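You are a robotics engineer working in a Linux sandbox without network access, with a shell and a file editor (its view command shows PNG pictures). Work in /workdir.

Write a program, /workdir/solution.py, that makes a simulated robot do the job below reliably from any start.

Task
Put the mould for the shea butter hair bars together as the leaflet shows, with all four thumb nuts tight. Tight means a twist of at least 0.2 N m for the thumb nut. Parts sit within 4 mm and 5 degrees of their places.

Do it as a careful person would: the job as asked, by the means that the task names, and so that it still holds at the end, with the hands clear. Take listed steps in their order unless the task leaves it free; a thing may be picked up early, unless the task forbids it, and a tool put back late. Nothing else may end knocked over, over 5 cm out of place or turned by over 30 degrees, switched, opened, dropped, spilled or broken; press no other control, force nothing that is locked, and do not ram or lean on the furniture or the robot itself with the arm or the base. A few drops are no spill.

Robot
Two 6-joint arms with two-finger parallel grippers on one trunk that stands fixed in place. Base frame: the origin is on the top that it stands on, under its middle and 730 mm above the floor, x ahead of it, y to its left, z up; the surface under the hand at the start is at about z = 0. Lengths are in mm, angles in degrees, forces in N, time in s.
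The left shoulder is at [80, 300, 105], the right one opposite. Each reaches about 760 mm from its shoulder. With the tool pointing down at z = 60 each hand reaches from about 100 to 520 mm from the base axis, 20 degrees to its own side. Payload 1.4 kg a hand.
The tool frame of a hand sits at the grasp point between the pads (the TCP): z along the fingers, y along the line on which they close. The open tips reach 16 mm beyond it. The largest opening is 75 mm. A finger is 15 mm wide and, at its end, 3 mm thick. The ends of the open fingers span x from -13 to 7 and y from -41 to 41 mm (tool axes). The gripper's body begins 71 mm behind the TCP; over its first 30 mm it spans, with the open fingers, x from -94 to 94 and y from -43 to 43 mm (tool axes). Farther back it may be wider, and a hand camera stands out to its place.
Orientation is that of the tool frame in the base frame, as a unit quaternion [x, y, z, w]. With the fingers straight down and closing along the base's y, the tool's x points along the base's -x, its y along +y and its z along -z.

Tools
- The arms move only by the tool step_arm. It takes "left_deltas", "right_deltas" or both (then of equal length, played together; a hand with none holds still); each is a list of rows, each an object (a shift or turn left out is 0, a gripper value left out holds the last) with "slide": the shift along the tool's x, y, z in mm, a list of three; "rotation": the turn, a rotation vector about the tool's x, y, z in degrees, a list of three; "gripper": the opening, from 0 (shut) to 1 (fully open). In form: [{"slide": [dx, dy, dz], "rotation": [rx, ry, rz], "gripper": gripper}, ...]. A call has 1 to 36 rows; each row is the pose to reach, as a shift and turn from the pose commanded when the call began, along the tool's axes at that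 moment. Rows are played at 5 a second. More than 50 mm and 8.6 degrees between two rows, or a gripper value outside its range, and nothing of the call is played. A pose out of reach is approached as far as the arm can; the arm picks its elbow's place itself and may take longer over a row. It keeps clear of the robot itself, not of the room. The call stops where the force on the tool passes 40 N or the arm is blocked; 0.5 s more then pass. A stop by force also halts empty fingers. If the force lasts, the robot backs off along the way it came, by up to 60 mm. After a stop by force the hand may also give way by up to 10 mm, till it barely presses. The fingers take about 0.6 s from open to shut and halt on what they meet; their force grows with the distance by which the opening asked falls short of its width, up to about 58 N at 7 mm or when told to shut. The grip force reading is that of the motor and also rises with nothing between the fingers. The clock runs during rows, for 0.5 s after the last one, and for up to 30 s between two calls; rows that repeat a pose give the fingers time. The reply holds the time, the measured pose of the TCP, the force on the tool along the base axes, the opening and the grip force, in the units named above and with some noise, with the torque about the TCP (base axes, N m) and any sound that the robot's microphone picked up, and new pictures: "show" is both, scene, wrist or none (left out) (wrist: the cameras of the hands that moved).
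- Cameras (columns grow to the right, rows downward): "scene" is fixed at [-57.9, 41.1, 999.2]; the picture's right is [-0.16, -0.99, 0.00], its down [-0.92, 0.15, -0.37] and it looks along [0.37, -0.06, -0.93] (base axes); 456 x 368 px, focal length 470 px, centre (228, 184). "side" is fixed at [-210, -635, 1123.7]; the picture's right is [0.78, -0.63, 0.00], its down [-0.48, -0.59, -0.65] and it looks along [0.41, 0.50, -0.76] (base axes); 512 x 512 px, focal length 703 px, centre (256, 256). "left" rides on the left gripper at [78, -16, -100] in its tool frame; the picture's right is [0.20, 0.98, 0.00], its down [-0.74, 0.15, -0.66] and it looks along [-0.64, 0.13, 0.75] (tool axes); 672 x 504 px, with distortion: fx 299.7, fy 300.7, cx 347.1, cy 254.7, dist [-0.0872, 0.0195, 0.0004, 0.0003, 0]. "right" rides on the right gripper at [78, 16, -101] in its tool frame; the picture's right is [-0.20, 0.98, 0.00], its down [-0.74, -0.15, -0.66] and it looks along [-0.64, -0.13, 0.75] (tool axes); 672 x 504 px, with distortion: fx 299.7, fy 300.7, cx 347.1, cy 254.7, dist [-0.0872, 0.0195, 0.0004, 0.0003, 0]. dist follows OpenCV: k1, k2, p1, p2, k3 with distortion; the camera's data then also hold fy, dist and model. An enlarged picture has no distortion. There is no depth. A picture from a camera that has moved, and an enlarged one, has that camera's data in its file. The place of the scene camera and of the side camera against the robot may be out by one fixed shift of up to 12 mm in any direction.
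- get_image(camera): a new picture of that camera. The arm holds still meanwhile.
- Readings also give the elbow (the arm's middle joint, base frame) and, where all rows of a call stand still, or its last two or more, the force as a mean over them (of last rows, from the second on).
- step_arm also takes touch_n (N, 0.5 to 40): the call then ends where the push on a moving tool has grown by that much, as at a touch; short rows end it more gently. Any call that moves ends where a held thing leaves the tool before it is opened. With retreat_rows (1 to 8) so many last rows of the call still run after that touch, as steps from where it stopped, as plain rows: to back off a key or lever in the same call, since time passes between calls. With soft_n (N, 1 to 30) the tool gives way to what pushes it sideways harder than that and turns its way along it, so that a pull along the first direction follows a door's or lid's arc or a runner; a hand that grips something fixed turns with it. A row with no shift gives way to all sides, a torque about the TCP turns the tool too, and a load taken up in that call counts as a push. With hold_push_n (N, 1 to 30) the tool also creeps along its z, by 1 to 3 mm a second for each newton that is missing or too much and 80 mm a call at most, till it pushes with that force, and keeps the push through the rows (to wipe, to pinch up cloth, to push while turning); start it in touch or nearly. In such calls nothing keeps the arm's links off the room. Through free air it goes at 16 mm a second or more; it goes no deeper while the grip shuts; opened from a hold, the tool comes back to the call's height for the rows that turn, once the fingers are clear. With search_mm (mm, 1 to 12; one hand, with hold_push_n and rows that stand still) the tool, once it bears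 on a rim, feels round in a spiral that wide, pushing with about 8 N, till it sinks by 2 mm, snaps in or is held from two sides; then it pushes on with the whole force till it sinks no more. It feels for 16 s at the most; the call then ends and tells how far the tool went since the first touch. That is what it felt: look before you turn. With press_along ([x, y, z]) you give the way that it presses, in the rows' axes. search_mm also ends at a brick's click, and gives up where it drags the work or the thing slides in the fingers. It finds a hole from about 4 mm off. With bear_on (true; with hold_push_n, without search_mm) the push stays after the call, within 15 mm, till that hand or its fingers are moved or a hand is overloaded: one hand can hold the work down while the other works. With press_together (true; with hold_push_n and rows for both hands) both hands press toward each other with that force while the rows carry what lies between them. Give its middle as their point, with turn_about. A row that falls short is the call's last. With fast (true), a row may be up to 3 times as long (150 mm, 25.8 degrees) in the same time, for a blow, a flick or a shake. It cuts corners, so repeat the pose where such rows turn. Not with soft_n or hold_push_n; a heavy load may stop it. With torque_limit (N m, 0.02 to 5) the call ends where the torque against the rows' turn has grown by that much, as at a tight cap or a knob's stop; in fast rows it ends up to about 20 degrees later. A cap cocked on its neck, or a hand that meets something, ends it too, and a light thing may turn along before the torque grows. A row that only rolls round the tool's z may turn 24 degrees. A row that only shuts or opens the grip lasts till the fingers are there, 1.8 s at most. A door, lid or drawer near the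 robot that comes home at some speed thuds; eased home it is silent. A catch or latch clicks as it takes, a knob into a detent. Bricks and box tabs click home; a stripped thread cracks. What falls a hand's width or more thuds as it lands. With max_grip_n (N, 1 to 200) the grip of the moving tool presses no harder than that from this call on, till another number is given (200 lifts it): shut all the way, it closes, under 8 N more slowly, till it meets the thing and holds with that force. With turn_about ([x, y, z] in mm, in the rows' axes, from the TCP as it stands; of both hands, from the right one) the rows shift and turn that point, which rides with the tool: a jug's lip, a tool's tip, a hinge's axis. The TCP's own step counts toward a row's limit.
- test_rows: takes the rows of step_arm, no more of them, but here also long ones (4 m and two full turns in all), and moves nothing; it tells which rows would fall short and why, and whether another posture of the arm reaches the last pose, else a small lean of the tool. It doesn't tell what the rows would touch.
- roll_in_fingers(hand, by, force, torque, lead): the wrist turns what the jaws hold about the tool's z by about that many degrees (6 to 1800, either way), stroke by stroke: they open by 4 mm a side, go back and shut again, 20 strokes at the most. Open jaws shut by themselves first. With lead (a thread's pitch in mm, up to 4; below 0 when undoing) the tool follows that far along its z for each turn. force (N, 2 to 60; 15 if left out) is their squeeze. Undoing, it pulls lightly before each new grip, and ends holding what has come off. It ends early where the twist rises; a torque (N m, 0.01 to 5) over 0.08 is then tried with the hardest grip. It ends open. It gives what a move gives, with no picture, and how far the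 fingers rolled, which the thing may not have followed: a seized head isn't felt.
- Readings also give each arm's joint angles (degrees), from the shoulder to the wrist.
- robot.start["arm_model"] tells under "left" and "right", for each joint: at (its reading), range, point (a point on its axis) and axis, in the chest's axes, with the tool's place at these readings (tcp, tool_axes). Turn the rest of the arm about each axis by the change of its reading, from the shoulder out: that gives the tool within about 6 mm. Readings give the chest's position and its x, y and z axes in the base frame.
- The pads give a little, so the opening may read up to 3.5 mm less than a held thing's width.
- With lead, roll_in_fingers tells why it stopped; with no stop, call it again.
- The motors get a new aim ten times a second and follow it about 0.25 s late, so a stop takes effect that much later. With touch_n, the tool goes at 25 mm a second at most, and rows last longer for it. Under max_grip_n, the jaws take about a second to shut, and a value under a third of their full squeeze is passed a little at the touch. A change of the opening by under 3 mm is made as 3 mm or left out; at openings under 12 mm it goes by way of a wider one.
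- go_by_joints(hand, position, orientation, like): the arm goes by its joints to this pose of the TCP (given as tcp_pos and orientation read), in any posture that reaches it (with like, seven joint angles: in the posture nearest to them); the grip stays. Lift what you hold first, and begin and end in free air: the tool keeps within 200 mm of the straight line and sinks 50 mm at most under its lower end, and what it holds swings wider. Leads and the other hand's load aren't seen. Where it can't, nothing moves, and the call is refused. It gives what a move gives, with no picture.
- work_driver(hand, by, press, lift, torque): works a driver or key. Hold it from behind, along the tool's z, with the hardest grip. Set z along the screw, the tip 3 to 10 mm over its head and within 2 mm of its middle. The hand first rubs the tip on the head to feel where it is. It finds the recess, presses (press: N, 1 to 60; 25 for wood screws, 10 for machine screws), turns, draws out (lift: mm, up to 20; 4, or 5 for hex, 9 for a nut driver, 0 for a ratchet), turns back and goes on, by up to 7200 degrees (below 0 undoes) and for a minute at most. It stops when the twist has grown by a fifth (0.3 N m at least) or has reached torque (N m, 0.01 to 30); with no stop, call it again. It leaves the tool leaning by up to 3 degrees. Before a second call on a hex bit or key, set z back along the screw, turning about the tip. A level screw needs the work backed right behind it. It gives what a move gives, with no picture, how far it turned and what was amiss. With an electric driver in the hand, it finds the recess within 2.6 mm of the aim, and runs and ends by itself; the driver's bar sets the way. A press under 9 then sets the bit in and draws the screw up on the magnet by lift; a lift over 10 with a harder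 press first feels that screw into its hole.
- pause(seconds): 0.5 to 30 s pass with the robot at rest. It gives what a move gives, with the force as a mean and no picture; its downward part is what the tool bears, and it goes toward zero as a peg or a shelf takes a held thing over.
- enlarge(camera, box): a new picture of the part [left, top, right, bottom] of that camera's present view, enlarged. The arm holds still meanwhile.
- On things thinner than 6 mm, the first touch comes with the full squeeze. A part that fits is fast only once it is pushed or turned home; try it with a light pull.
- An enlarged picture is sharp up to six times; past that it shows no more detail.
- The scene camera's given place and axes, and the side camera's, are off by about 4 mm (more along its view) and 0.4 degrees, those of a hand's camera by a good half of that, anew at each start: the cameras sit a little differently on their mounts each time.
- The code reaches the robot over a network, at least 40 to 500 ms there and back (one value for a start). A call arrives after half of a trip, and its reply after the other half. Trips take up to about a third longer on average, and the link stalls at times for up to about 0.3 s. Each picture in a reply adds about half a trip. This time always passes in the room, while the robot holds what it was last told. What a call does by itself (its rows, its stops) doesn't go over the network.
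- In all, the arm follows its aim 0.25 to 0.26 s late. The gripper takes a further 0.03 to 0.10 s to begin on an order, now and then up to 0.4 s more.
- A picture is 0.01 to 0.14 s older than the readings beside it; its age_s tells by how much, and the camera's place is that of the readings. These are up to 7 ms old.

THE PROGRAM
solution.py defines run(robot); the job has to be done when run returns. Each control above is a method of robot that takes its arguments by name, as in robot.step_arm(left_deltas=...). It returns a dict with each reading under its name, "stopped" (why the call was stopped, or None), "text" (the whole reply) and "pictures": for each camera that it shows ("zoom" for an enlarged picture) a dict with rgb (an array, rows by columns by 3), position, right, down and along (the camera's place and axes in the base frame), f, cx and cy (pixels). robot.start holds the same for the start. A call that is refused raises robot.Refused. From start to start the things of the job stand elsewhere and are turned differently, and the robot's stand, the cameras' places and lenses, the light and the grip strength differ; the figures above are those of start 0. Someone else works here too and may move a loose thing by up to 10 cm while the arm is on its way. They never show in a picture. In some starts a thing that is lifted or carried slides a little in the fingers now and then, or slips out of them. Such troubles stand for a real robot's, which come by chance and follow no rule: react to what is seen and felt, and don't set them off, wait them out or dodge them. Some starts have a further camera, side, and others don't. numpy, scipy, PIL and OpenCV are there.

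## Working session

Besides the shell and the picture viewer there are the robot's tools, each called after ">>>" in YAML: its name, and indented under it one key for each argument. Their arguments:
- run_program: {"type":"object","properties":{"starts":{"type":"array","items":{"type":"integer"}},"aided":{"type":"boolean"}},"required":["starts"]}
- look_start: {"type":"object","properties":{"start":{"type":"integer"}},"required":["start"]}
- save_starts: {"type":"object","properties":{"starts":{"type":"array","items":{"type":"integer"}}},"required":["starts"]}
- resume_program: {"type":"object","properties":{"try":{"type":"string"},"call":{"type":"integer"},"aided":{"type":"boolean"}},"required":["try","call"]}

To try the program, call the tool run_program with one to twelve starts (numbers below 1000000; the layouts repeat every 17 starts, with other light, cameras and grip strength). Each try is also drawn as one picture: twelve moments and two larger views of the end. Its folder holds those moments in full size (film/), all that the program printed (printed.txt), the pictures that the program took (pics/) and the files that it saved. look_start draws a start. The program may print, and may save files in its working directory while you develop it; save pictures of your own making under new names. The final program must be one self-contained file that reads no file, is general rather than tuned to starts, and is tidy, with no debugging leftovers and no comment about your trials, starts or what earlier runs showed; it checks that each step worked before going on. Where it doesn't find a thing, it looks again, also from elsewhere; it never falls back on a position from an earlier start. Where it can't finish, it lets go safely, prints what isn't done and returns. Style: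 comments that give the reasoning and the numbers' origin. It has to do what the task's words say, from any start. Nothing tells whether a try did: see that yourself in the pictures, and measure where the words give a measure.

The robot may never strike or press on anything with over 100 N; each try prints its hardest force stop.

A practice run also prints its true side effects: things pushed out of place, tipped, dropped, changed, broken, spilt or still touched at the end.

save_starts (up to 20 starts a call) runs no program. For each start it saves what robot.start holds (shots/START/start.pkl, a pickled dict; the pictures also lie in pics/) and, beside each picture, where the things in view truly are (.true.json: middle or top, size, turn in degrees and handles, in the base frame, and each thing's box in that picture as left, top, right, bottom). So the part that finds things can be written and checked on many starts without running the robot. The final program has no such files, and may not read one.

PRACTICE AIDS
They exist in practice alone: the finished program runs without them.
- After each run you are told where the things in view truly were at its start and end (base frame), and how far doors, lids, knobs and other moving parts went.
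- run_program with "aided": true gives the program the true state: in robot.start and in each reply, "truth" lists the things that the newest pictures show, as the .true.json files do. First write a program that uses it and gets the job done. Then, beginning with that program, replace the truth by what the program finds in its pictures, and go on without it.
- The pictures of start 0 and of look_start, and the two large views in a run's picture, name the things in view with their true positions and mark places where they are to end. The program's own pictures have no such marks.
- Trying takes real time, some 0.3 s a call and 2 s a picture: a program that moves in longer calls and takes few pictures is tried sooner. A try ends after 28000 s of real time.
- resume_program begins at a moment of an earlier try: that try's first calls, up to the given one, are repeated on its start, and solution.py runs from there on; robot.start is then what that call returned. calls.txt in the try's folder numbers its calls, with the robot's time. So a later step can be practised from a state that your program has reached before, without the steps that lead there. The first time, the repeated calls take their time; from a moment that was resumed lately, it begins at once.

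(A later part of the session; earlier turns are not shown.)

```bash
cd /workdir; cat src/a_geom.py src/b_shapes.py src/c_sight.py
```

```text
import itertools
import math
import numpy as np
import cv2
from scipy.linalg import block_diag
from scipy.spatial import ConvexHull
from scipy.spatial.transform import Rotation

# ----------------------------------------------------------------------------------------------
# Poses are 4 x 4 matrices; lengths are in mm and angles in degrees unless a name says radians.
# ----------------------------------------------------------------------------------------------
UP = np.array([0.0, 0.0, 1.0])


class Trouble(Exception):
    """A step did not work; the message says what was seen or felt."""


class Hopeless(Exception):
    """Trying again would not help."""


class Stopped(Trouble):
    """The robot ended a move before its last row."""


def unit(v):
    v = np.asarray(v, float)
    return v / np.linalg.norm(v)


def wrap(angle, period=360.0):
    return (angle + period / 2) % period - period / 2


def rodrigues(rotvec_rad):
    return cv2.Rodrigues(np.asarray(rotvec_rad, float).reshape(3, 1))[0]


def pose(position=(0, 0, 0), turn=(0, 0, 0)):
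    """The pose with this position and this rotation vector."""
    T = np.eye(4)
    T[:3, :3] = rodrigues(np.radians(turn))
    T[:3, 3] = position
    return T


def flat_pose(x, y, z, yaw):
    return pose((x, y, z), (0, 0, yaw))


inverse = np.linalg.inv


def apply(T, points):
    """The points moved by one pose, or by each of a stack of poses."""
    shift = T[:3, 3] if T.ndim == 2 else T[..., None, :3, 3]
    return np.asarray(points, float) @ np.swapaxes(T[..., :3, :3], -1, -2) + shift


def turn_of(T):
    """The rotation vector of a pose or of a rotation matrix."""
    return Rotation.from_matrix(T[..., :3, :3]).as_rotvec(degrees=True)


def yaw_of(T):
    return math.degrees(math.atan2(T[1, 0], T[0, 0]))


def tilt_of(T):
    return math.degrees(math.acos(min(1.0, max(-1.0, T[2, 2]))))


def shifted(T, by):
    out = T.copy()
    out[..., :3, 3] += by
    return out


def blend(A, B, share):
    """The pose that lies this share of the way from A to B."""
    out = A @ pose(turn=share * turn_of(inverse(A) @ B))
    out[:3, 3] = (1 - share) * A[:3, 3] + share * B[:3, 3]
    return out


def gap(A, B):
    """Distance and angle between two poses."""
    return np.linalg.norm(A[:3, 3] - B[:3, 3]), np.linalg.norm(turn_of(inverse(A) @ B))


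def ramp(value, off, on):
    """0 at off and beyond, 1 at on and beyond."""
    return np.clip((value - off) / (on - off), 0, 1)


def cross(a, b):
    """np.cross without its overhead."""
    return np.stack([a[..., 1] * b[..., 2] - a[..., 2] * b[..., 1],
                     a[..., 2] * b[..., 0] - a[..., 0] * b[..., 2],
                     a[..., 0] * b[..., 1] - a[..., 1] * b[..., 0]], -1)


def skew(v):
    return np.array([[0, -v[2], v[1]], [v[2], 0, -v[0]], [-v[1], v[0], 0]])


def jacobian(chain, point):
    """How a point that rides with the tool shifts (mm) and turns (degrees) per degree of each joint."""
    _, points, axes = chain
    return np.vstack([math.radians(1) * cross(axes, point - points).T, axes.T])


class Kinematics:
    """One arm as robot.start["arm_model"] describes it: a turning base, three joints that bend in its
    upright plane, one that swings the hand sideways and one that rolls it. Takes stacks of postures too."""
    REAL = [0, 1, 3, 4, 5, 6]                     # the third reading belongs to no joint
    SQUARE = np.array([0, 0, 90, 0, 90, 0.0])     # the upper arm upright, the hand level and straight ahead

    def __init__(self, model, chest):
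        self.zero = np.array(model["at"])[self.REAL]
        self.low, self.high = np.array(model["range"])[self.REAL].T
        self.points = np.array(model["point"])[self.REAL] + chest
        self.axes = np.array([unit(model["axis"][i]) for i in self.REAL])
        self.skews = np.array([skew(a) for a in self.axes])
        self.tool = pose(np.array(model["tcp"]) + chest, turn_of(np.array(model["tool_axes"]).T))
        self.base = self.points[0, :2]
        tool, points, axes = self.chain(self.SQUARE)
        self.signs = np.round(axes[range(6), [2, 1, 1, 1, 2, 0]])
        wrist = np.array([points[4, 0], self.base[1], points[5, 2]])    # where the last two axes cross
        self.wrist, self.level = apply(inverse(tool), wrist), tool[:3, :3]
        in_plane = [complex(p[0] - self.base[0], p[2]) for p in (*points[1:4], wrist)]
        self.shoulder, (self.upper, self.fore, self.palm) = in_plane[0], np.diff(in_plane)

    def chain(self, q):
        """The tool's pose, a point on each joint's axis, and those axes."""
        a = np.radians(q - self.zero)[..., None, None]
        turns = np.eye(3) + np.sin(a) * self.skews + (1 - np.cos(a)) * (self.skews @ self.skews)
        links = np.zeros(turns.shape[:-2] + (4, 4))
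        links[..., :3, :3], links[..., 3, 3] = turns, 1
        links[..., :3, 3] = self.points - (turns @ self.points[..., None])[..., 0]
        for i in range(1, 6):
            links[..., i, :, :] = links[..., i - 1, :, :] @ links[..., i, :, :]
        turns = links[..., :3, :3]
        return (links[..., 5, :, :] @ self.tool, (turns @ self.points[..., None])[..., 0] + links[..., :3, 3],
                (turns @ self.axes[..., None])[..., 0])

    def forward(self, q):
        return self.chain(q)[0]

    def solve(self, T):
        """The elbow-up posture for a tool pose, whatever the joints' ranges; NaN where it is out of reach."""
        wrist = T[..., :3, :3] @ self.wrist + T[..., :3, 3]
        out = wrist[..., 0] - self.base[0] + 1j * (wrist[..., 1] - self.base[1])
        R = T[..., :3, :3] @ self.level.T
        flat = (R[..., 0, :] + 1j * R[..., 1, :]) * np.exp(-1j * np.angle(out))[..., None]
        # With the base's turn taken out, R is a pitch about y, a swing about z and a roll about x.
        pitch = np.arctan2(-R[..., 2, 0], flat.real[..., 0])
        swing = np.arcsin(np.clip(flat.imag[..., 0], -1, 1))
        roll = np.arctan2(-flat.imag[..., 2], flat.imag[..., 1])
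        span = abs(out) + 1j * wrist[..., 2] - self.palm * np.exp(-1j * pitch) - self.shoulder
        a, b = abs(self.upper), abs(self.fore)
        cosine = (abs(span) ** 2 - a * a - b * b) / (2 * a * b)
        bend = np.arccos(np.where(abs(cosine) <= 1, cosine, np.nan))
        shoulder = np.angle(self.upper / span) - np.arctan2(b * np.sin(bend), a + b * np.cos(bend))
        elbow = bend - np.angle(self.upper / self.fore)
        turns = np.stack([np.angle(out), shoulder, elbow, pitch - shoulder - elbow, swing, roll], -1)
        return self.SQUARE + self.signs * np.degrees(turns)


# ----------------------------------------------------------------------------------------------
# The shapes of the things. Each has its origin in the middle of its underside, x along its length.
# The sizes are measured on close pictures of the parts.
# ----------------------------------------------------------------------------------------------
PLATE, FEET = (233.8, 141.5, 14.1), 2.5    # the plate's height includes its feet
STUD_X, STUD_Y, STUD_TOP, STUD_RADIUS = 97.45, 55.25, 80.9, 2.7
THREAD_FOOT = 69.5                # the studs are bright and threaded from here up
HOLE_RADIUS = 3.55
WALL, END, LONG, CROSS = (222.0, 19.85, 45.0), (96.0, 8.0, 45.0), (166.0, 3.05, 44.0), (96.0, 3.05, 60.0)
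CELL, END_X = 40.85, 84.3         # from the middle of the mould to the outer cross dividers and to the end walls
BAR, NUT, BLOCK = (134.0, 27.8, 14.0), (26.2, 26.2, 15.2), (212.0, 184.2, 15.8)
HUB = 5.5                         # a nut's knurled disc stands this high on its narrower hub
LEAFLET, LEAFLET_SLOPE = (420.0, 297.0, 3.0), 62.0    # an A3 board on an easel
# The block has a slot every 36 mm, whose floor is 5 mm above the table.
RACK = [(kind, flat_pose(36 * i - 90, 0, 5, -90)) for i, kind in enumerate(["cross"] * 3 + ["end"] * 2 + ["long"])]
NAMES = {"base": "base", "wall": "long wall", "end": "end wall", "long": "long divider", "cross": "cross divider",
         "bar": "clamp bar", "nut": "thumb nut", "block": "slotted block"}


def box_planes(low, high):
    """A box as the planes [normal, offset] that bound it: inside, normal . p <= offset."""
    return np.c_[np.vstack([np.eye(3), -np.eye(3)]), np.r_[high, -np.array(low, float)]]


def post_planes(x, y, radius, foot, top):
    a = np.radians(np.arange(0, 360, 36.0))
    sides = np.c_[np.cos(a), np.sin(a), 0 * a, radius + x * np.cos(a) + y * np.sin(a)]
    return np.vstack([sides, [0, 0, 1, top], [0, 0, -1, -foot]])


def hull_planes(corners):
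    return np.unique(np.round(ConvexHull(corners).equations, 6), axis=0) * [1, 1, 1, -1]


def stacked(solids):
    """Convex solids in one array; those with fewer planes repeat their first."""
    most = max(len(s) for s in solids)
    return np.array([np.vstack([s] + [s[:1]] * (most - len(s))) for s in solids])


def rectangle(length, width):
    return [(-length / 2, -width / 2), (length / 2, -width / 2), (length / 2, width / 2), (-length / 2, width / 2)]


def prism_edges(outline, axis, low, high):
    """Edges as start, end and the normals of the two faces that meet there. The outline runs
    anticlockwise, in (x, y) for the axis z and in (x, z) for the axis y."""
    u, v, w = np.eye(3)[[0, 1, 2] if axis == "z" else [0, 2, 1]]
    corners = [a * u + b * v for a, b in outline]
    sides = list(zip(corners, corners[1:] + corners[:1]))
    ways = [unit(b - a) for a, b in sides]
    normals = [(d @ v) * u - (d @ u) * v for d in ways]
    edges = []
    for i, (a, b) in enumerate(sides):
        edges += [(a + low * w, b + low * w, normals[i], -w), (a + high * w, b + high * w, normals[i], w)]
        if ways[i - 1] @ normals[i] > 0.5:    # a hollow corner shows no edge
            edges.append((a + low * w, a + high * w, normals[i - 1], normals[i]))
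    return edges


class Shape:
    """What a camera can see of a thing, what the thing hides, and the room that it takes."""

    def __init__(self, colour, size):
        self.colour, self.size = colour, np.array(size)
        self.middle = self.size * UP / 2
        self.edges = []
        self.rims = []       # level circles: x, y, z, radius, and 1 for a post's top, 0 for its foot, -1 for a hole
        self.posts = []      # upright cylinders: x, y, radius, foot, top
        self.spots = []      # points on the faces, with their normals
        self.notches = []    # the middles of the grooves' mouths
        self.solids = []
        self.room = [(self.middle, self.size / 2)]    # boxes as middle and half size

    def box(self, low, high):
        """Adds a solid box with spots on its faces."""
        self.solids.append(box_planes(low, high))
        spacing = max(8.0, self.size[1] / 10)
        grid = [np.linspace(a, b, 2 * max(1, int((b - a) / spacing)) + 1)[1::2] for a, b in zip(low, high)]
        for axis in range(3):
            for side, at in ((-1, low[axis]), (1, high[axis])):
                face = [[at] if i == axis else grid[i] for i in range(3)]
                self.spots += [(p, side * np.eye(3)[axis]) for p in itertools.product(*face)]

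    def finish(self):
        self.edges = np.array(self.edges, float).reshape(-1, 4, 3)
        self.spots = np.array(self.spots, float).reshape(-1, 2, 3)
        self.solids = stacked(self.solids)
        self.bounds = box_planes(np.min([m - h for m, h in self.room], 0), np.max([m + h for m, h in self.room], 0))
        return self


def slab(colour, size, hole_x=None, feet=0.0):
    shape = Shape(colour, size)
    shape.edges = prism_edges(rectangle(*size[:2]), "z", feet, size[2])
    shape.box(shape.middle - shape.size / 2 + feet * UP, shape.middle + shape.size / 2)
    shape.rims = [(x, 0, size[2], HOLE_RADIUS, -1) for x in (-hole_x, hole_x)] if hole_x else []
    return shape


def grooved_wall(colour, size, grooves, hole_x=None):
    """A wall with upright grooves (middle, width) in its face at -y; they are 4.6 deep and flare by 1.3 at the top."""
    length, thick, high = size
    front, floor = -thick / 2, 4.6 - thick / 2

    def outline(flare):
        corners = rectangle(length, thick)
        notches = [(x + side * (width / 2 + flare), y) for x, width in grooves
                   for side, y in ((-1, front), (-1, floor), (1, floor), (1, front))]
        return prism_edges(corners[:1] + notches + corners[1:], "z", 0, high)

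    shape = Shape(colour, size)
    shape.edges = [wide if wide[3][2] > 0 else narrow for narrow, wide in zip(outline(0), outline(1.3))]
    shape.box((-length / 2, floor, 0), (length / 2, thick / 2, high))
    ends = [-length / 2] + [x + side * width / 2 for x, width in grooves for side in (-1, 1)] + [length / 2]
    for a, b in zip(ends[::2], ends[1::2]):
        shape.box((a, front, 0), (b, floor, high))
    shape.rims = [(x, 0, high, HOLE_RADIUS, -1) for x in (-hole_x, hole_x)] if hole_x else []
    shape.notches = [(x, front + 2, high) for x, _ in grooves]
    return shape


def sheet(colour, size, right_half, boxes):
    """An upright sheet from the right half of its outline in (x, z), filled by boxes (x0, x1, z0, z1)."""
    shape, half = Shape(colour, size), size[1] / 2
    shape.edges = prism_edges(right_half + [(-x, z) for x, z in right_half[::-1]], "y", -half, half)
    for x0, x1, z0, z1 in boxes:
        shape.box((x0, -half, z0), (x1, half, z1))
    return shape


def base_shape():
    shape = slab("grey", PLATE, feet=FEET)
    for x, y in itertools.product((-STUD_X, STUD_X), (-STUD_Y, STUD_Y)):
        shape.posts.append((x, y, STUD_RADIUS, PLATE[2], STUD_TOP - 1))
        shape.rims += [(x, y, STUD_TOP - 1.4, STUD_RADIUS, 1)]    # below the tip's chamfer
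        shape.rims += [(x, y, z, STUD_RADIUS, 0) for z in (THREAD_FOOT, PLATE[2] + 0.05)]
        shape.solids.append(post_planes(x, y, STUD_RADIUS, PLATE[2], STUD_TOP))
        shape.room.append((np.array([x, y, STUD_TOP / 2]), np.array([STUD_RADIUS, STUD_RADIUS, STUD_TOP / 2])))
    return shape


def long_shape():
    """Three slots, 4 wide and chamfered by 2, reach from the top down to a height of 21."""
    end, _, high = LONG
    slot = [(4, high), (2, high - 2), (2, 21), (-2, 21), (-2, high - 2), (-4, high)]
    ribs = [(-end / 2, -CELL - 2), (2 - CELL, -2), (2, CELL - 2), (CELL + 2, end / 2)]
    return sheet("grey", LONG, [(end / 2, 0), (end / 2, high)] + [(CELL + x, z) for x, z in slot] + slot[:3],
                 [(-end / 2, end / 2, 0, 21)] + [(a, b, 21, high) for a, b in ribs])


def cross_shape():
    """One slot reaches from below up to 22.5; a tab, 32 wide, stands on the shoulders, which are 44 high."""
    end, top = CROSS[0] / 2, CROSS[2]
    shape = sheet("gold", CROSS, [(2, 22.5), (2, 2), (4, 0), (end, 0), (end, 44), (16, 44), (16, top - 4), (12, top)],
                  [(-end, -2, 0, 22.5), (2, end, 0, 22.5), (-end, end, 22.5, 44), (-16, 16, 44, top - 2)])
    shape.room = [(22 * UP, np.array([end, 1.5, 22])), (top / 2 * UP, np.array([16, 1.5, top / 2]))]
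    return shape


def nut_shape():
    shape, radius, high = Shape("gold", NUT), NUT[0] / 2, NUT[2]
    shape.posts, shape.solids = [(0, 0, radius, HUB, high)], [post_planes(0, 0, radius - 0.3, HUB, high)]
    shape.rims = [(0, 0, high, radius, 1), (0, 0, HUB, radius, 0), (0, 0, high, 3.0, -1)]
    for a in np.radians(np.arange(0, 360, 20)):
        out = np.array([math.cos(a), math.sin(a), 0])
        shape.spots += [(r * out + high * UP, UP) for r in (6.5, 10.5)] + [(radius * out + (high + HUB) / 2 * UP, out)]
    return shape


def hand_shape(mirror):
    """The outline of the open hand as its own camera sees it, in the tool's frame: the back and the front of each
    finger, the rail, and a carriage on it. The right hand is the mirror image of the left."""
    lines = [[(7.2, -37.2, 16), (-9.1, -37.1, 13.7), (-46.1, -38.5, -39.8)],
             [(7.3, -39.7, 16), (7.7, -44.5, -12.3), (8.5, -58.7, -47.9)],
             [(7.2, 37.4, 15.8), (-6.4, 37.6, 15.6), (-46.3, 37.5, -39.7)],
             [(7.5, 39.6, 16), (7.8, 44.2, -12), (8.2, 58.7, -47.8)],
             [(2.2, -32, -70.3), (2, 2, -70.2)], [(9.2, 10, -64), (8.9, 17, -63.8)]]
    shape = Shape("grey", (1, 1, 1))
    shape.edges = np.array([(a, b, (1, 0, 0), (-1, 0, 0)) for line in lines for a, b in zip(line, line[1:])]) * (1, mirror, 1)
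    shape.solids = [box_planes((0, 0, 0), (0, 0, 0))]
    return shape


SHAPES = {kind: shape.finish() for kind, shape in {
    "base": base_shape(),
    "wall": grooved_wall("wood", WALL, [(-END_X, 9.2), (-CELL, 4), (0, 4), (CELL, 4), (END_X, 9.2)], STUD_X),
    "end": grooved_wall("brown", END, [(0, 4)]),
    "long": long_shape(),
    "cross": cross_shape(),
    "bar": slab("teal", BAR, STUD_Y),
    "nut": nut_shape(),
    "block": slab("warm", BLOCK),
    "leaflet": slab("bright", LEAFLET),
    "left": hand_shape(1),
    "right": hand_shape(-1)}.items()}


# ----------------------------------------------------------------------------------------------
# Seeing: the shapes' edges are laid over a picture and pulled onto the edges found there.
# ----------------------------------------------------------------------------------------------
def blocked(eye, points, solids):
    """Which points lie behind one of these convex solids, as seen from eye (all in one frame)."""
    normals, offsets = solids[..., :3].reshape(-1, 3), solids[..., 3].ravel()
    room = (offsets - normals @ eye).astype(np.float32)
    rate = ((points - eye) @ normals.T).astype(np.float32)
    rate[np.abs(rate) < 1e-6] = 1e-6
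    at = room / rate
    dims = (len(points),) + solids.shape[:2]
    enter = np.where(rate < 0, at, 0).reshape(dims).max(2)
    leave = np.where(rate > 0, at, 1).reshape(dims).min(2)
    return (enter < np.minimum(leave, 1)).any(1)


# Brightness, red against green and yellow against blue: some edges show in the hue alone.
OPPONENT = np.array([[0.33, 0.34, 0.33], [0.9, -0.9, 0.0], [0.35, 0.35, -0.7]], np.float32).T
DIRECTIONS = 8
CONTRAST = 0.028    # an edge counts half where the picture changes by this share of its brightness per pixel


def direction_bin(across):
    return np.round(np.arctan2(across[..., 1], across[..., 0]) * DIRECTIONS / math.pi).astype(int) % DIRECTIONS


class View:
    """One picture with its lens. camera is the frame that it was taken from."""

    def __init__(self, picture, camera):
        self.camera = camera
        self.rgb = picture["rgb"]
        self.height, self.width = self.rgb.shape[:2]
        self.focal = np.array([picture["f"], picture.get("fy", picture["f"])])
        self.centre = np.array([picture["cx"], picture["cy"]]) - 0.5    # the first pixel's middle is at 0.5
        self.dist = np.array(picture.get("dist", np.zeros(5)), float)
        self.smooth = cv2.GaussianBlur(self.rgb.astype(np.float32), (0, 0), 0.7)
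        self.kept = {}
        self.ordinal = picture.get("ordinal")  # DBG

    def project(self, points):
        """Pixels of points given in the camera's frame."""
        xy = points[..., :2] / np.maximum(points[..., 2:], 1.0)
        if self.dist.any():
            k1, k2, p1, p2, k3 = self.dist
            x, y = xy[..., 0], xy[..., 1]
            r2 = x * x + y * y
            scale = 1 + r2 * (k1 + r2 * (k2 + r2 * k3))
            xy = np.stack([x * scale + 2 * p1 * x * y + p2 * (r2 + 2 * x * x),
                           y * scale + p1 * (r2 + 2 * y * y) + 2 * p2 * x * y], -1)
        return xy * self.focal + self.centre

    def lens(self, points):
        """How the pixel (2) moves with each point (3) of the camera's frame."""
        at = self.project(points)
        return np.stack([(self.project(points + 0.01 * e) - at) / 0.01 for e in np.eye(3)], -1)

    def shows(self, points, margin=4):
        u = self.project(points)
        inside = (u > margin).all(-1) & (u < [self.width - 1 - margin, self.height - 1 - margin]).all(-1)
        return inside & (points[..., 2] > 20)

    @staticmethod
    def read(image, pixels):
        """The image at these pixels (rows x columns x 2)."""
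        return cv2.remap(image, pixels.astype(np.float32), None, cv2.INTER_LINEAR, borderMode=cv2.BORDER_REPLICATE)

    def likeness(self, colour):
        """How well each pixel has this colour, from 0 to 1. The limits lie midway between the colours that
        the parts and the table have in these cameras; ratios to green change little with the light."""
        if "hue" not in self.kept:
            logs = np.log(self.smooth + 4)
            self.kept["hue"] = logs[..., 0] - logs[..., 1], logs[..., 2] - logs[..., 1], logs[..., 1].copy()
        if colour not in self.kept:
            red, blue, light = self.kept["hue"]
            orange = red + 0.35 * blue    # 0 for yellow, brass and the table, 0.16 for wood, 0.27 for the end walls
            self.kept[colour] = {
                "teal": lambda: ramp(red, -0.03, -0.2) * ramp(blue, 0.3, 0.15),
                "wood": lambda: ramp(red, 0.15, 0.24) * ramp(orange, 0.05, 0.11) * ramp(blue, -0.05, -0.15),
                "brown": lambda: ramp(red, 0.18, 0.28) * ramp(orange, 0.13, 0.2) * ramp(light, 4.8, 4.4),
                "gold": lambda: ramp(blue, -0.36, -0.55) * ramp(orange, 0.16, 0.08),
                "warm": lambda: ramp(red, 0.15, 0.24) * ramp(blue, -0.05, -0.15),
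                "grey": lambda: ramp(red, -0.2, -0.08) * ramp(red, 0.3, 0.2) * ramp(blue, -0.55, -0.38),
                "bright": lambda: self.likeness("grey") * ramp(light - np.median(light), 0.1, 0.3),
            }[colour]().astype(np.float32)
        return self.kept[colour]

    def maps(self, colours, reach):
        """Shrunken maps that answer to an edge of each direction within reach pixels, and then one for each
        colour, with the factor that they are shrunk by."""
        if "edges" not in self.kept:
            image = self.smooth @ OPPONENT
            gx, gy = cv2.Sobel(image, -1, 1, 0, scale=1 / 8), cv2.Sobel(image, -1, 0, 1, scale=1 / 8)
            xx, xy, yy = [cv2.transform(a, np.ones((1, 3))) for a in (gx * gx, gx * gy, gy * gy)]
            square = (xx + yy) / (image[..., 0] + 40) ** 2
            strength = (255 * square / (square + CONTRAST ** 2)).astype(np.uint8)
            below = (np.arctan2(2 * xy, xx - yy) * (DIRECTIONS / math.tau) + DIRECTIONS).astype(np.uint8) % DIRECTIONS
            self.kept["edges"] = [strength * ((below == b) | (below == (b - 1) % DIRECTIONS)) for b in range(DIRECTIONS)]
        shrink = max(1, int(reach / 1.5))
        window = np.ones((2 * int(0.7 * reach) + 1,) * 2, np.uint8)
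        layers = [cv2.dilate(edges, window)[::shrink, ::shrink] / np.float32(255) for edges in self.kept["edges"]]
        layers += [self.likeness(colour)[::shrink, ::shrink] for colour in colours]
        layers = np.array([cv2.GaussianBlur(layer, (0, 0), 0.6 * reach / shrink) for layer in layers])
        layers[:DIRECTIONS] -= 0.7 * layers[:DIRECTIONS].mean(0)    # print and clutter have edges of all directions
        layers[:, [0, -1], :] = layers[:, :, [0, -1]] = 0
        return layers, shrink


def look_up(maps, layer, pixels):
    layers, shrink = maps
    at = np.clip(pixels / shrink + 0.5, 0, np.float32(layers.shape[:0:-1]) - 1).astype(np.int32)
    return layers[layer, at[..., 1], at[..., 0]]


def outline_points(shape, eye, focal):
    """Points, some 6 px apart, on those edges of a shape that face the eye (in the shape's frame): place,
    way, outward normal, whether the edge is part of the outline, and a number for each edge."""
    out = []
    if len(shape.edges):
        a, b, n1, n2 = shape.edges.transpose(1, 0, 2)
        sight = eye - (a + b) / 2
        far = np.linalg.norm(sight, axis=1)
        facing = np.c_[(sight * n1).sum(1), (sight * n2).sum(1)] / far[:, None]
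        pixels = focal * np.linalg.norm(cross(b - a, sight), axis=1) / far ** 2
        # A face seen almost edge-on has its two edges too close together to tell apart.
        keep = (facing.max(1) > 0.07) & ((facing.min(1) > 0.07) | (facing.min(1) < 0)) & (pixels > 4)
        counts = np.where(keep, np.clip(pixels / 6, 1, 60), 0).astype(int)
        which = np.repeat(np.arange(len(a)), counts)
        share = (np.arange(len(which)) - np.repeat(np.cumsum(counts) - counts, counts) + 0.5) / counts[which]
        way = (b - a)[which]
        out.append((a[which] + share[:, None] * way, way / np.linalg.norm(way, axis=1)[:, None],
                    (n1 + n2)[which], facing.min(1)[which] < 0, which))
    number = len(shape.edges)
    for x, y, z, radius, kind in shape.rims:
        sight = eye - (x, y, z)
        around = 2 * math.pi * radius * focal / np.linalg.norm(sight)
        a = np.linspace(0, 2 * math.pi, int(np.clip(around / 3.5, 8, 48)), endpoint=False)
        outward = np.c_[np.cos(a), np.sin(a), 0 * a]
        side_seen, foot = outward @ sight > radius, kind == 0
        keep = side_seen if foot else np.full(len(a), sight[2] > 0)
        keep = keep & (around > 12)
        out.append((((x, y, z) + radius * outward)[keep], np.c_[-np.sin(a), np.cos(a), 0 * a][keep],
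                    (outward if foot else kind * outward + UP)[keep], ((kind < 0) | foot | ~side_seen)[keep],
                    (number + np.arange(len(a)) * 4 // len(a))[keep]))
        number += 4
    for x, y, radius, foot, top in shape.posts:
        sight = eye - (x, y, (foot + top) / 2)
        level = max(np.linalg.norm(sight[:2]), 1e-6)
        count = int(min(40, focal * (top - foot) * level / (sight @ sight) / 6))
        for side in (-1, 1):
            if count and level > 2 * radius:
                a = math.atan2(sight[1], sight[0]) + side * math.acos(radius / level)
                outward = np.array([math.cos(a), math.sin(a), 0])
                heights = foot + (top - foot) * (np.arange(count) + 0.5) / count
                out.append(((x, y, 0) + radius * outward + heights[:, None] * UP, np.tile(UP, (count, 1)),
                            np.tile(outward, (count, 1)), np.ones(count, bool), np.full(count, number)))
            number += 1
    return [np.concatenate(part) for part in zip(*out)]
```

```bash
cd /workdir; cat src/d_world.py
```

```text
# ----------------------------------------------------------------------------------------------
# What is known: every pose with its uncertainty, in one Kalman filter that each picture improves.
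# A spread is the standard deviation along and about a frame's own x, y and z.
# ----------------------------------------------------------------------------------------------
def own_motion(T):
    """What a mm along and a degree about each axis of a frame at T do: shift at the base's origin, turn in radians."""
    turn = math.radians(1) * T[:3, :3]
    return np.block([[T[:3, :3], skew(T[:3, 3]) @ turn], [np.zeros((3, 3)), turn]])


class Frame:
    """A pose relative to a parent frame (None: the base frame), with six slots in the filter."""

    def __init__(self, world, parent, local, spread):
        self.world, self.parent, self.local = world, parent, local
        self.slots = world.enrol(self, spread)

    def pose(self):
        return self.local if self.parent is None else self.parent.pose() @ self.local

    def motion(self):
        """How the frame moves per unit of each slot."""
        G = np.zeros((6, len(self.world.doubt))) if self.parent is None else self.parent.motion()
        G[:, self.slots] += own_motion(self.pose())
        return G

    def state(self):
        return self.parent, self.local

    def correct(self, state, by):
        self.parent, self.local = state[0], state[1] @ pose(by[:3], by[3:]) if by.any() else state[1]

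    def put(self, parent, local, spread):
        """Starts afresh from this pose."""
        self.parent, self.local = parent, local
        self.world.doubt[self.slots, :] = self.world.doubt[:, self.slots] = 0
        self.loosen(spread)

    def loosen(self, spread):
        self.world.doubt[self.slots, self.slots] += np.diag(np.square(spread))


class Thing(Frame):
    def __init__(self, world, kind):
        super().__init__(world, None, np.eye(4), np.zeros(6))
        self.kind, self.shape = kind, SHAPES[kind]
        self.known = False
        self.count, self.match, self.fill = 0, 0.0, 0.0    # in the last picture: edge points, edges and colour found
        world.things.append(self)

    def middle(self):
        return apply(self.pose(), self.shape.middle)

    def family(self):
        """The thing and all that rides on it."""
        return [self] + [t for t in self.world.present() if t.parent is self]

    def lie(self, T, spread, spread_yaw):
        """Starts afresh at rest on the table, where it can only shift and turn in the table's plane."""
        self.put(None, T, np.zeros(6))
        self.shove(spread, spread_yaw)
        self.loosen([0.1, 0.1, 0.1, 0.03, 0.03, 0.03])
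        self.known = True

    def shove(self, spread, spread_yaw):
        """Allows for its having been pushed about on the table."""
        R = self.pose()[:3, :3]
        self.world.doubt[self.slots, self.slots] += block_diag(spread ** 2 * R[:2].T @ R[:2],
                                                               spread_yaw ** 2 * np.outer(R[2], R[2]))

    def turn_round(self):
        """Takes the thing to be turned by half a turn about its own z."""
        signs = np.array([-1, -1, 1, -1, -1, 1])
        self.local = self.local @ flat_pose(0, 0, 0, 180)
        self.world.doubt[self.slots, :] *= signs[:, None]
        self.world.doubt[:, self.slots] *= signs

    def in_view(self):
        return self.count >= 12

    def agrees(self):
        """Where a thing truly is, most of its edges and its colour show; beside it, few do."""
        return self.in_view() and self.match > 0.42 and self.fill > 0.45


def most_agree(things):
    """What rides on a thing may hide most of it, so the greater part of all their edges decides."""
    return 2 * sum(t.count for t in things if t.agrees()) > sum(t.count for t in things if t.in_view())


class World:
    def __init__(self):
        self.doubt = np.zeros((0, 0))    # the covariance of all slots
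        self.members, self.things, self.arms = [], [], []
        self.random = np.random.default_rng(0)

    def enrol(self, member, spread):
        first = len(self.doubt)
        self.doubt = block_diag(self.doubt, np.diag(np.square(spread)))
        self.members.append(member)
        return slice(first, len(self.doubt))

    def present(self):
        return [t for t in self.things if t.known]

    def save(self):
        return [m.state() for m in self.members], self.doubt.copy()

    def restore(self, saved, by=None):
        """Goes back to a saved state, corrected by so much in each slot."""
        self.doubt = saved[1].copy()
        by = np.zeros(len(self.doubt)) if by is None else by
        for member, state in zip(self.members, saved[0]):
            member.correct(state, by[member.slots])

    def hidden(self, view, points):
        """Which points (base frame) some thing or arm hides from this view."""
        eye = view.camera.pose()[:3, 3]
        out = np.zeros(len(points), bool)
        for thing in self.present():
            back = inverse(thing.pose())
            near, there = apply(back, eye), apply(back, points)
            maybe = np.flatnonzero(~out & blocked(near, there, thing.shape.bounds[None]))
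            if len(maybe):
                out[maybe] = blocked(near, there[maybe], thing.shape.solids)
        for arm in self.arms:
            out[~out] = arm.hides(view.camera, points[~out])
        return out


class Marks:
    """The edge points and the coloured spots of some things that a view should show. Spots have edge -1."""

    def __init__(self, world, view, things):
        self.view, self.things = view, things
        camera, rows = view.camera.pose(), []
        for i, thing in enumerate(things):
            T = thing.pose()
            eye = apply(inverse(T), camera[:3, 3])
            place, way, normal, outline, edge = outline_points(thing.shape, eye, view.focal[0])
            spots, faces = thing.shape.spots.transpose(1, 0, 2)
            facing = np.flatnonzero(((eye - spots) * faces).sum(1) > 0.2 * np.linalg.norm(eye - spots, axis=1))
            facing = facing[::len(facing) // 70 + 1]
            place, normal = np.vstack([place, spots[facing]]), np.vstack([normal, faces[facing]])
            way, outline = np.vstack([way, faces[facing]]), np.r_[outline, np.zeros(len(facing), bool)]
            keep = view.shows(apply(inverse(camera) @ T, place))
            parts = (np.full(len(place), i), place, way @ T[:3, :3].T, outline,
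                     np.r_[edge + 1000 * i, np.full(len(facing), -1)], apply(T, place + 0.25 * normal))
            rows.append([part[keep] for part in parts])
        *parts, lifted = [np.concatenate(part) for part in zip(*rows)]
        keep = ~world.hidden(view, lifted)
        self.owner, self.place, way, self.outline, self.edge = [part[keep] for part in parts]
        self.on_edge = self.edge >= 0
        self.update()
        self.lens = view.lens(self.seen) @ camera[:3, :3].T
        along = np.einsum("nij,nj->ni", self.lens, way)
        self.across = np.c_[-along[:, 1], along[:, 0]] / np.maximum(np.linalg.norm(along, axis=1), 1e-9)[:, None]
        _, group, sizes = np.unique(self.edge, return_inverse=True, return_counts=True)
        self.fellows = sizes[group]    # how many points share each point's edge

    def update(self):
        poses = np.array([t.pose() for t in self.things])[self.owner]
        self.where = np.einsum("nij,nj->ni", poses[:, :3, :3], self.place) + poses[:, :3, 3]
        self.seen = apply(inverse(self.view.camera.pose()), self.where)
        self.pixels = self.view.project(self.seen)

    def slopes(self):
        """How each point moves in the picture (2) per unit of each slot."""
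        rows = np.concatenate([self.lens, cross(self.where[:, None], self.lens)], 2)
        own = self.view.camera.motion()
        out = np.zeros(rows.shape[:2] + own.shape[1:])
        for i in np.unique(self.owner):
            out[self.owner == i] = rows[self.owner == i] @ (self.things[i].motion() - own)
        return out

    def worth(self):
        """An edge point's say in a score. Long edges still match when a thing is off along them, so count less."""
        return self.on_edge * np.where(self.outline, 1, 0.5) / np.sqrt(np.maximum(self.fellows / 3, 1))

    def find_edges(self, reach):
        """Across each point, the three strongest edges within reach pixels: offsets and strengths (0 to 1)."""
        view, step = self.view, 0.5
        t = np.arange(-reach - 1.5, reach + 1.6, step)
        line = self.pixels[:, None] + t[:, None] * self.across[:, None]
        side = np.c_[-self.across[:, 1], self.across[:, 0]][:, None]
        profile = sum(view.read(view.smooth, line + s * side) for s in (-1.3, 0, 1.3)) @ OPPONENT / 3
        slope = np.linalg.norm(profile[:, 2:] - profile[:, :-2], axis=2) / (2 * step)
        a, b, c = slope[:, :-2], slope[:, 1:-1], slope[:, 2:]
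        offset = t[2:-2] + step * np.clip((c - a) / np.maximum(2 * (2 * b - a - c), 1e-6), -0.5, 0.5)
        contrast = b / (profile[:, 2:-2, 0] + 40)
        strength = ((b > a) & (b >= c) & self.on_edge[:, None]) * contrast ** 2 / (contrast ** 2 + CONTRAST ** 2)
        best = np.argsort(-strength * contrast, axis=1)[:, :3]
        return np.take_along_axis(offset, best, 1), np.take_along_axis(strength, best, 1)


def search(world, view, things):
    """Tries thousands of the errors that the filter still allows, from coarse to fine, and returns the one
    that lays the things' edges and colours best on the picture."""
    marks = Marks(world, view, things)
    if marks.on_edge.sum() < 8:
        return np.zeros(len(world.doubt))
    colours = sorted({t.shape.colour for t in things})
    worth = marks.worth() / marks.worth().sum() + 0.3 * ~marks.on_edge / max(1, (~marks.on_edge).sum())
    some = np.flatnonzero(world.random.random(len(worth)) < 300 * worth)
    worth = np.maximum(worth[some], 1 / 300).astype(np.float32)
    layer = np.where(marks.on_edge, direction_bin(marks.across),
                     DIRECTIONS + np.array([colours.index(t.shape.colour) for t in things])[marks.owner])[some]
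    slopes = marks.slopes()[some].reshape(2 * len(some), -1)
    # The few combinations of errors that move the points most, each scaled to one standard deviation.
    used = np.flatnonzero(np.abs(slopes).max(0) > 1e-9)
    sizes, ways = np.linalg.eigh(world.doubt[np.ix_(used, used)])
    sizes, ways = sizes[sizes > 1e-9], ways[:, sizes > 1e-9]
    root = world.doubt[:, used] @ ways / np.sqrt(sizes)
    _, moves, modes = np.linalg.svd(slopes @ root / math.sqrt(len(some)), full_matrices=False)
    moves = moves[:max(1, min(9, (moves > 0.6).sum()))]
    basis = root @ modes[:len(moves)].T
    shifts, origin = (slopes @ basis).T.astype(np.float32), marks.pixels[some].astype(np.float32)
    tries, reach = 1.2 * world.random.normal(size=(2000 if moves[0] > 4 else 700, len(moves))), max(1.5, moves[0] / 4)
    while True:
        maps = view.maps(colours, reach)
        for _ in range(2):
            pixels = origin + (tries.astype(np.float32) @ shifts).reshape(len(tries), -1, 2)
            best = tries[np.argsort(0.002 * (tries ** 2).sum(1) - look_up(maps, layer, pixels) @ worth)[:50]]
            jitter = world.random.normal(size=(600, len(moves))) * np.minimum(0.6, 0.6 * reach / moves)
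            tries = np.vstack([best, np.repeat(best, 12, 0) + jitter])
        if reach <= 1.5:
            return basis @ best[0]
        reach = max(1.5, reach / 1.8)


def fit(world, view, things, by):
    """From the correction by on, pulls the things' edges onto the picture's and updates the filter."""
    saved = world.save()
    doubt = saved[1]
    world.restore(saved, by)
    for reach in (5.0, 3.0, 2.0):
        marks = Marks(world, view, things)
        if marks.on_edge.sum() < 8:
            world.restore(saved)
            return
        offsets, strengths = marks.find_edges(reach)
        origin = marks.pixels
        # The points of one edge share its faults (0.2 px, 0.1 mm), so a long edge counts as no more than two.
        shared = 0.2 ** 2 + (0.1 * view.focal[0] / marks.seen[:, 2]) ** 2
        variance = (0.4 ** 2 + marks.fellows / 2 * shared) * np.where(marks.outline, 1, 2)
        J = np.einsum("ni,nij->nj", marks.across, marks.slopes())
        used = np.flatnonzero(np.abs(J).max(0) > 1e-9)
        J, block = J[:, used], doubt[np.ix_(used, used)]
        for width in reach * np.array([0.5, 0.35, 0.25]):
            misses = offsets - ((marks.pixels - origin) * marks.across).sum(1)[:, None]
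            shares = strengths * np.exp(-0.5 * (misses / width) ** 2)
            shares /= shares.sum(1)[:, None] + 0.15    # the rest goes to "no edge here"
            weight = shares.sum(1) / (variance + 0.3 * width ** 2)
            miss = (shares * misses).sum(1) / np.maximum(shares.sum(1), 1e-9)
            H = J.T @ (weight[:, None] * J)
            gain = np.linalg.solve(np.eye(len(used)) + block @ H, doubt[used]).T
            by = gain @ (J.T @ (weight * miss) + H @ by[used])
            world.restore(saved, by)
            marks.update()
    after = doubt - gain @ H @ doubt[used]
    world.doubt = (after + after.T) / 2


def judge(world, view, things):
    """Notes for each thing how much of it is in view, and how much of its edges and colour the picture has."""
    marks = Marks(world, view, things)
    found, worth = np.zeros(len(marks.owner)), marks.worth()
    if len(found):
        offsets, strengths = marks.find_edges(2.0)
        slack = 1.0 + 0.3 * view.focal[0] / marks.seen[:, 2:]    # 1 px and 0.3 mm
        found = (ramp(strengths, 0.15, 0.5) * (np.abs(offsets) < slack)).max(1)
    for i, thing in enumerate(things):
        edges, spots = (marks.owner == i) & marks.on_edge, (marks.owner == i) & ~marks.on_edge
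        thing.count = int(edges.sum())
        thing.match = found[edges] @ worth[edges] / max(worth[edges].sum(), 1e-9)
        thing.fill = 1.0
        if spots.sum() > 3:
            thing.fill = float(view.read(view.likeness(thing.shape.colour), marks.pixels[None, spots]).mean())
    marks.found = found  # DBG
    view.marks = marks  # DBG


def measure(world, view, things):
    """Improves the filter with those of the things that the picture shows where they are thought to be."""
    judge(world, view, things)
    view.all = things  # DBG
    things = [t for t in things if t.count]
    saved = world.save()
    for _ in range(3):
        if not things:
            return
        fit(world, view, things, search(world, view, things))
        judge(world, view, things)
        good = [t for t in things if t.agrees()]
        if len(good) == sum(t.in_view() for t in things) and good:
            return
        world.restore(saved)
        things = good
    for thing in things:
        thing.count = 0
```

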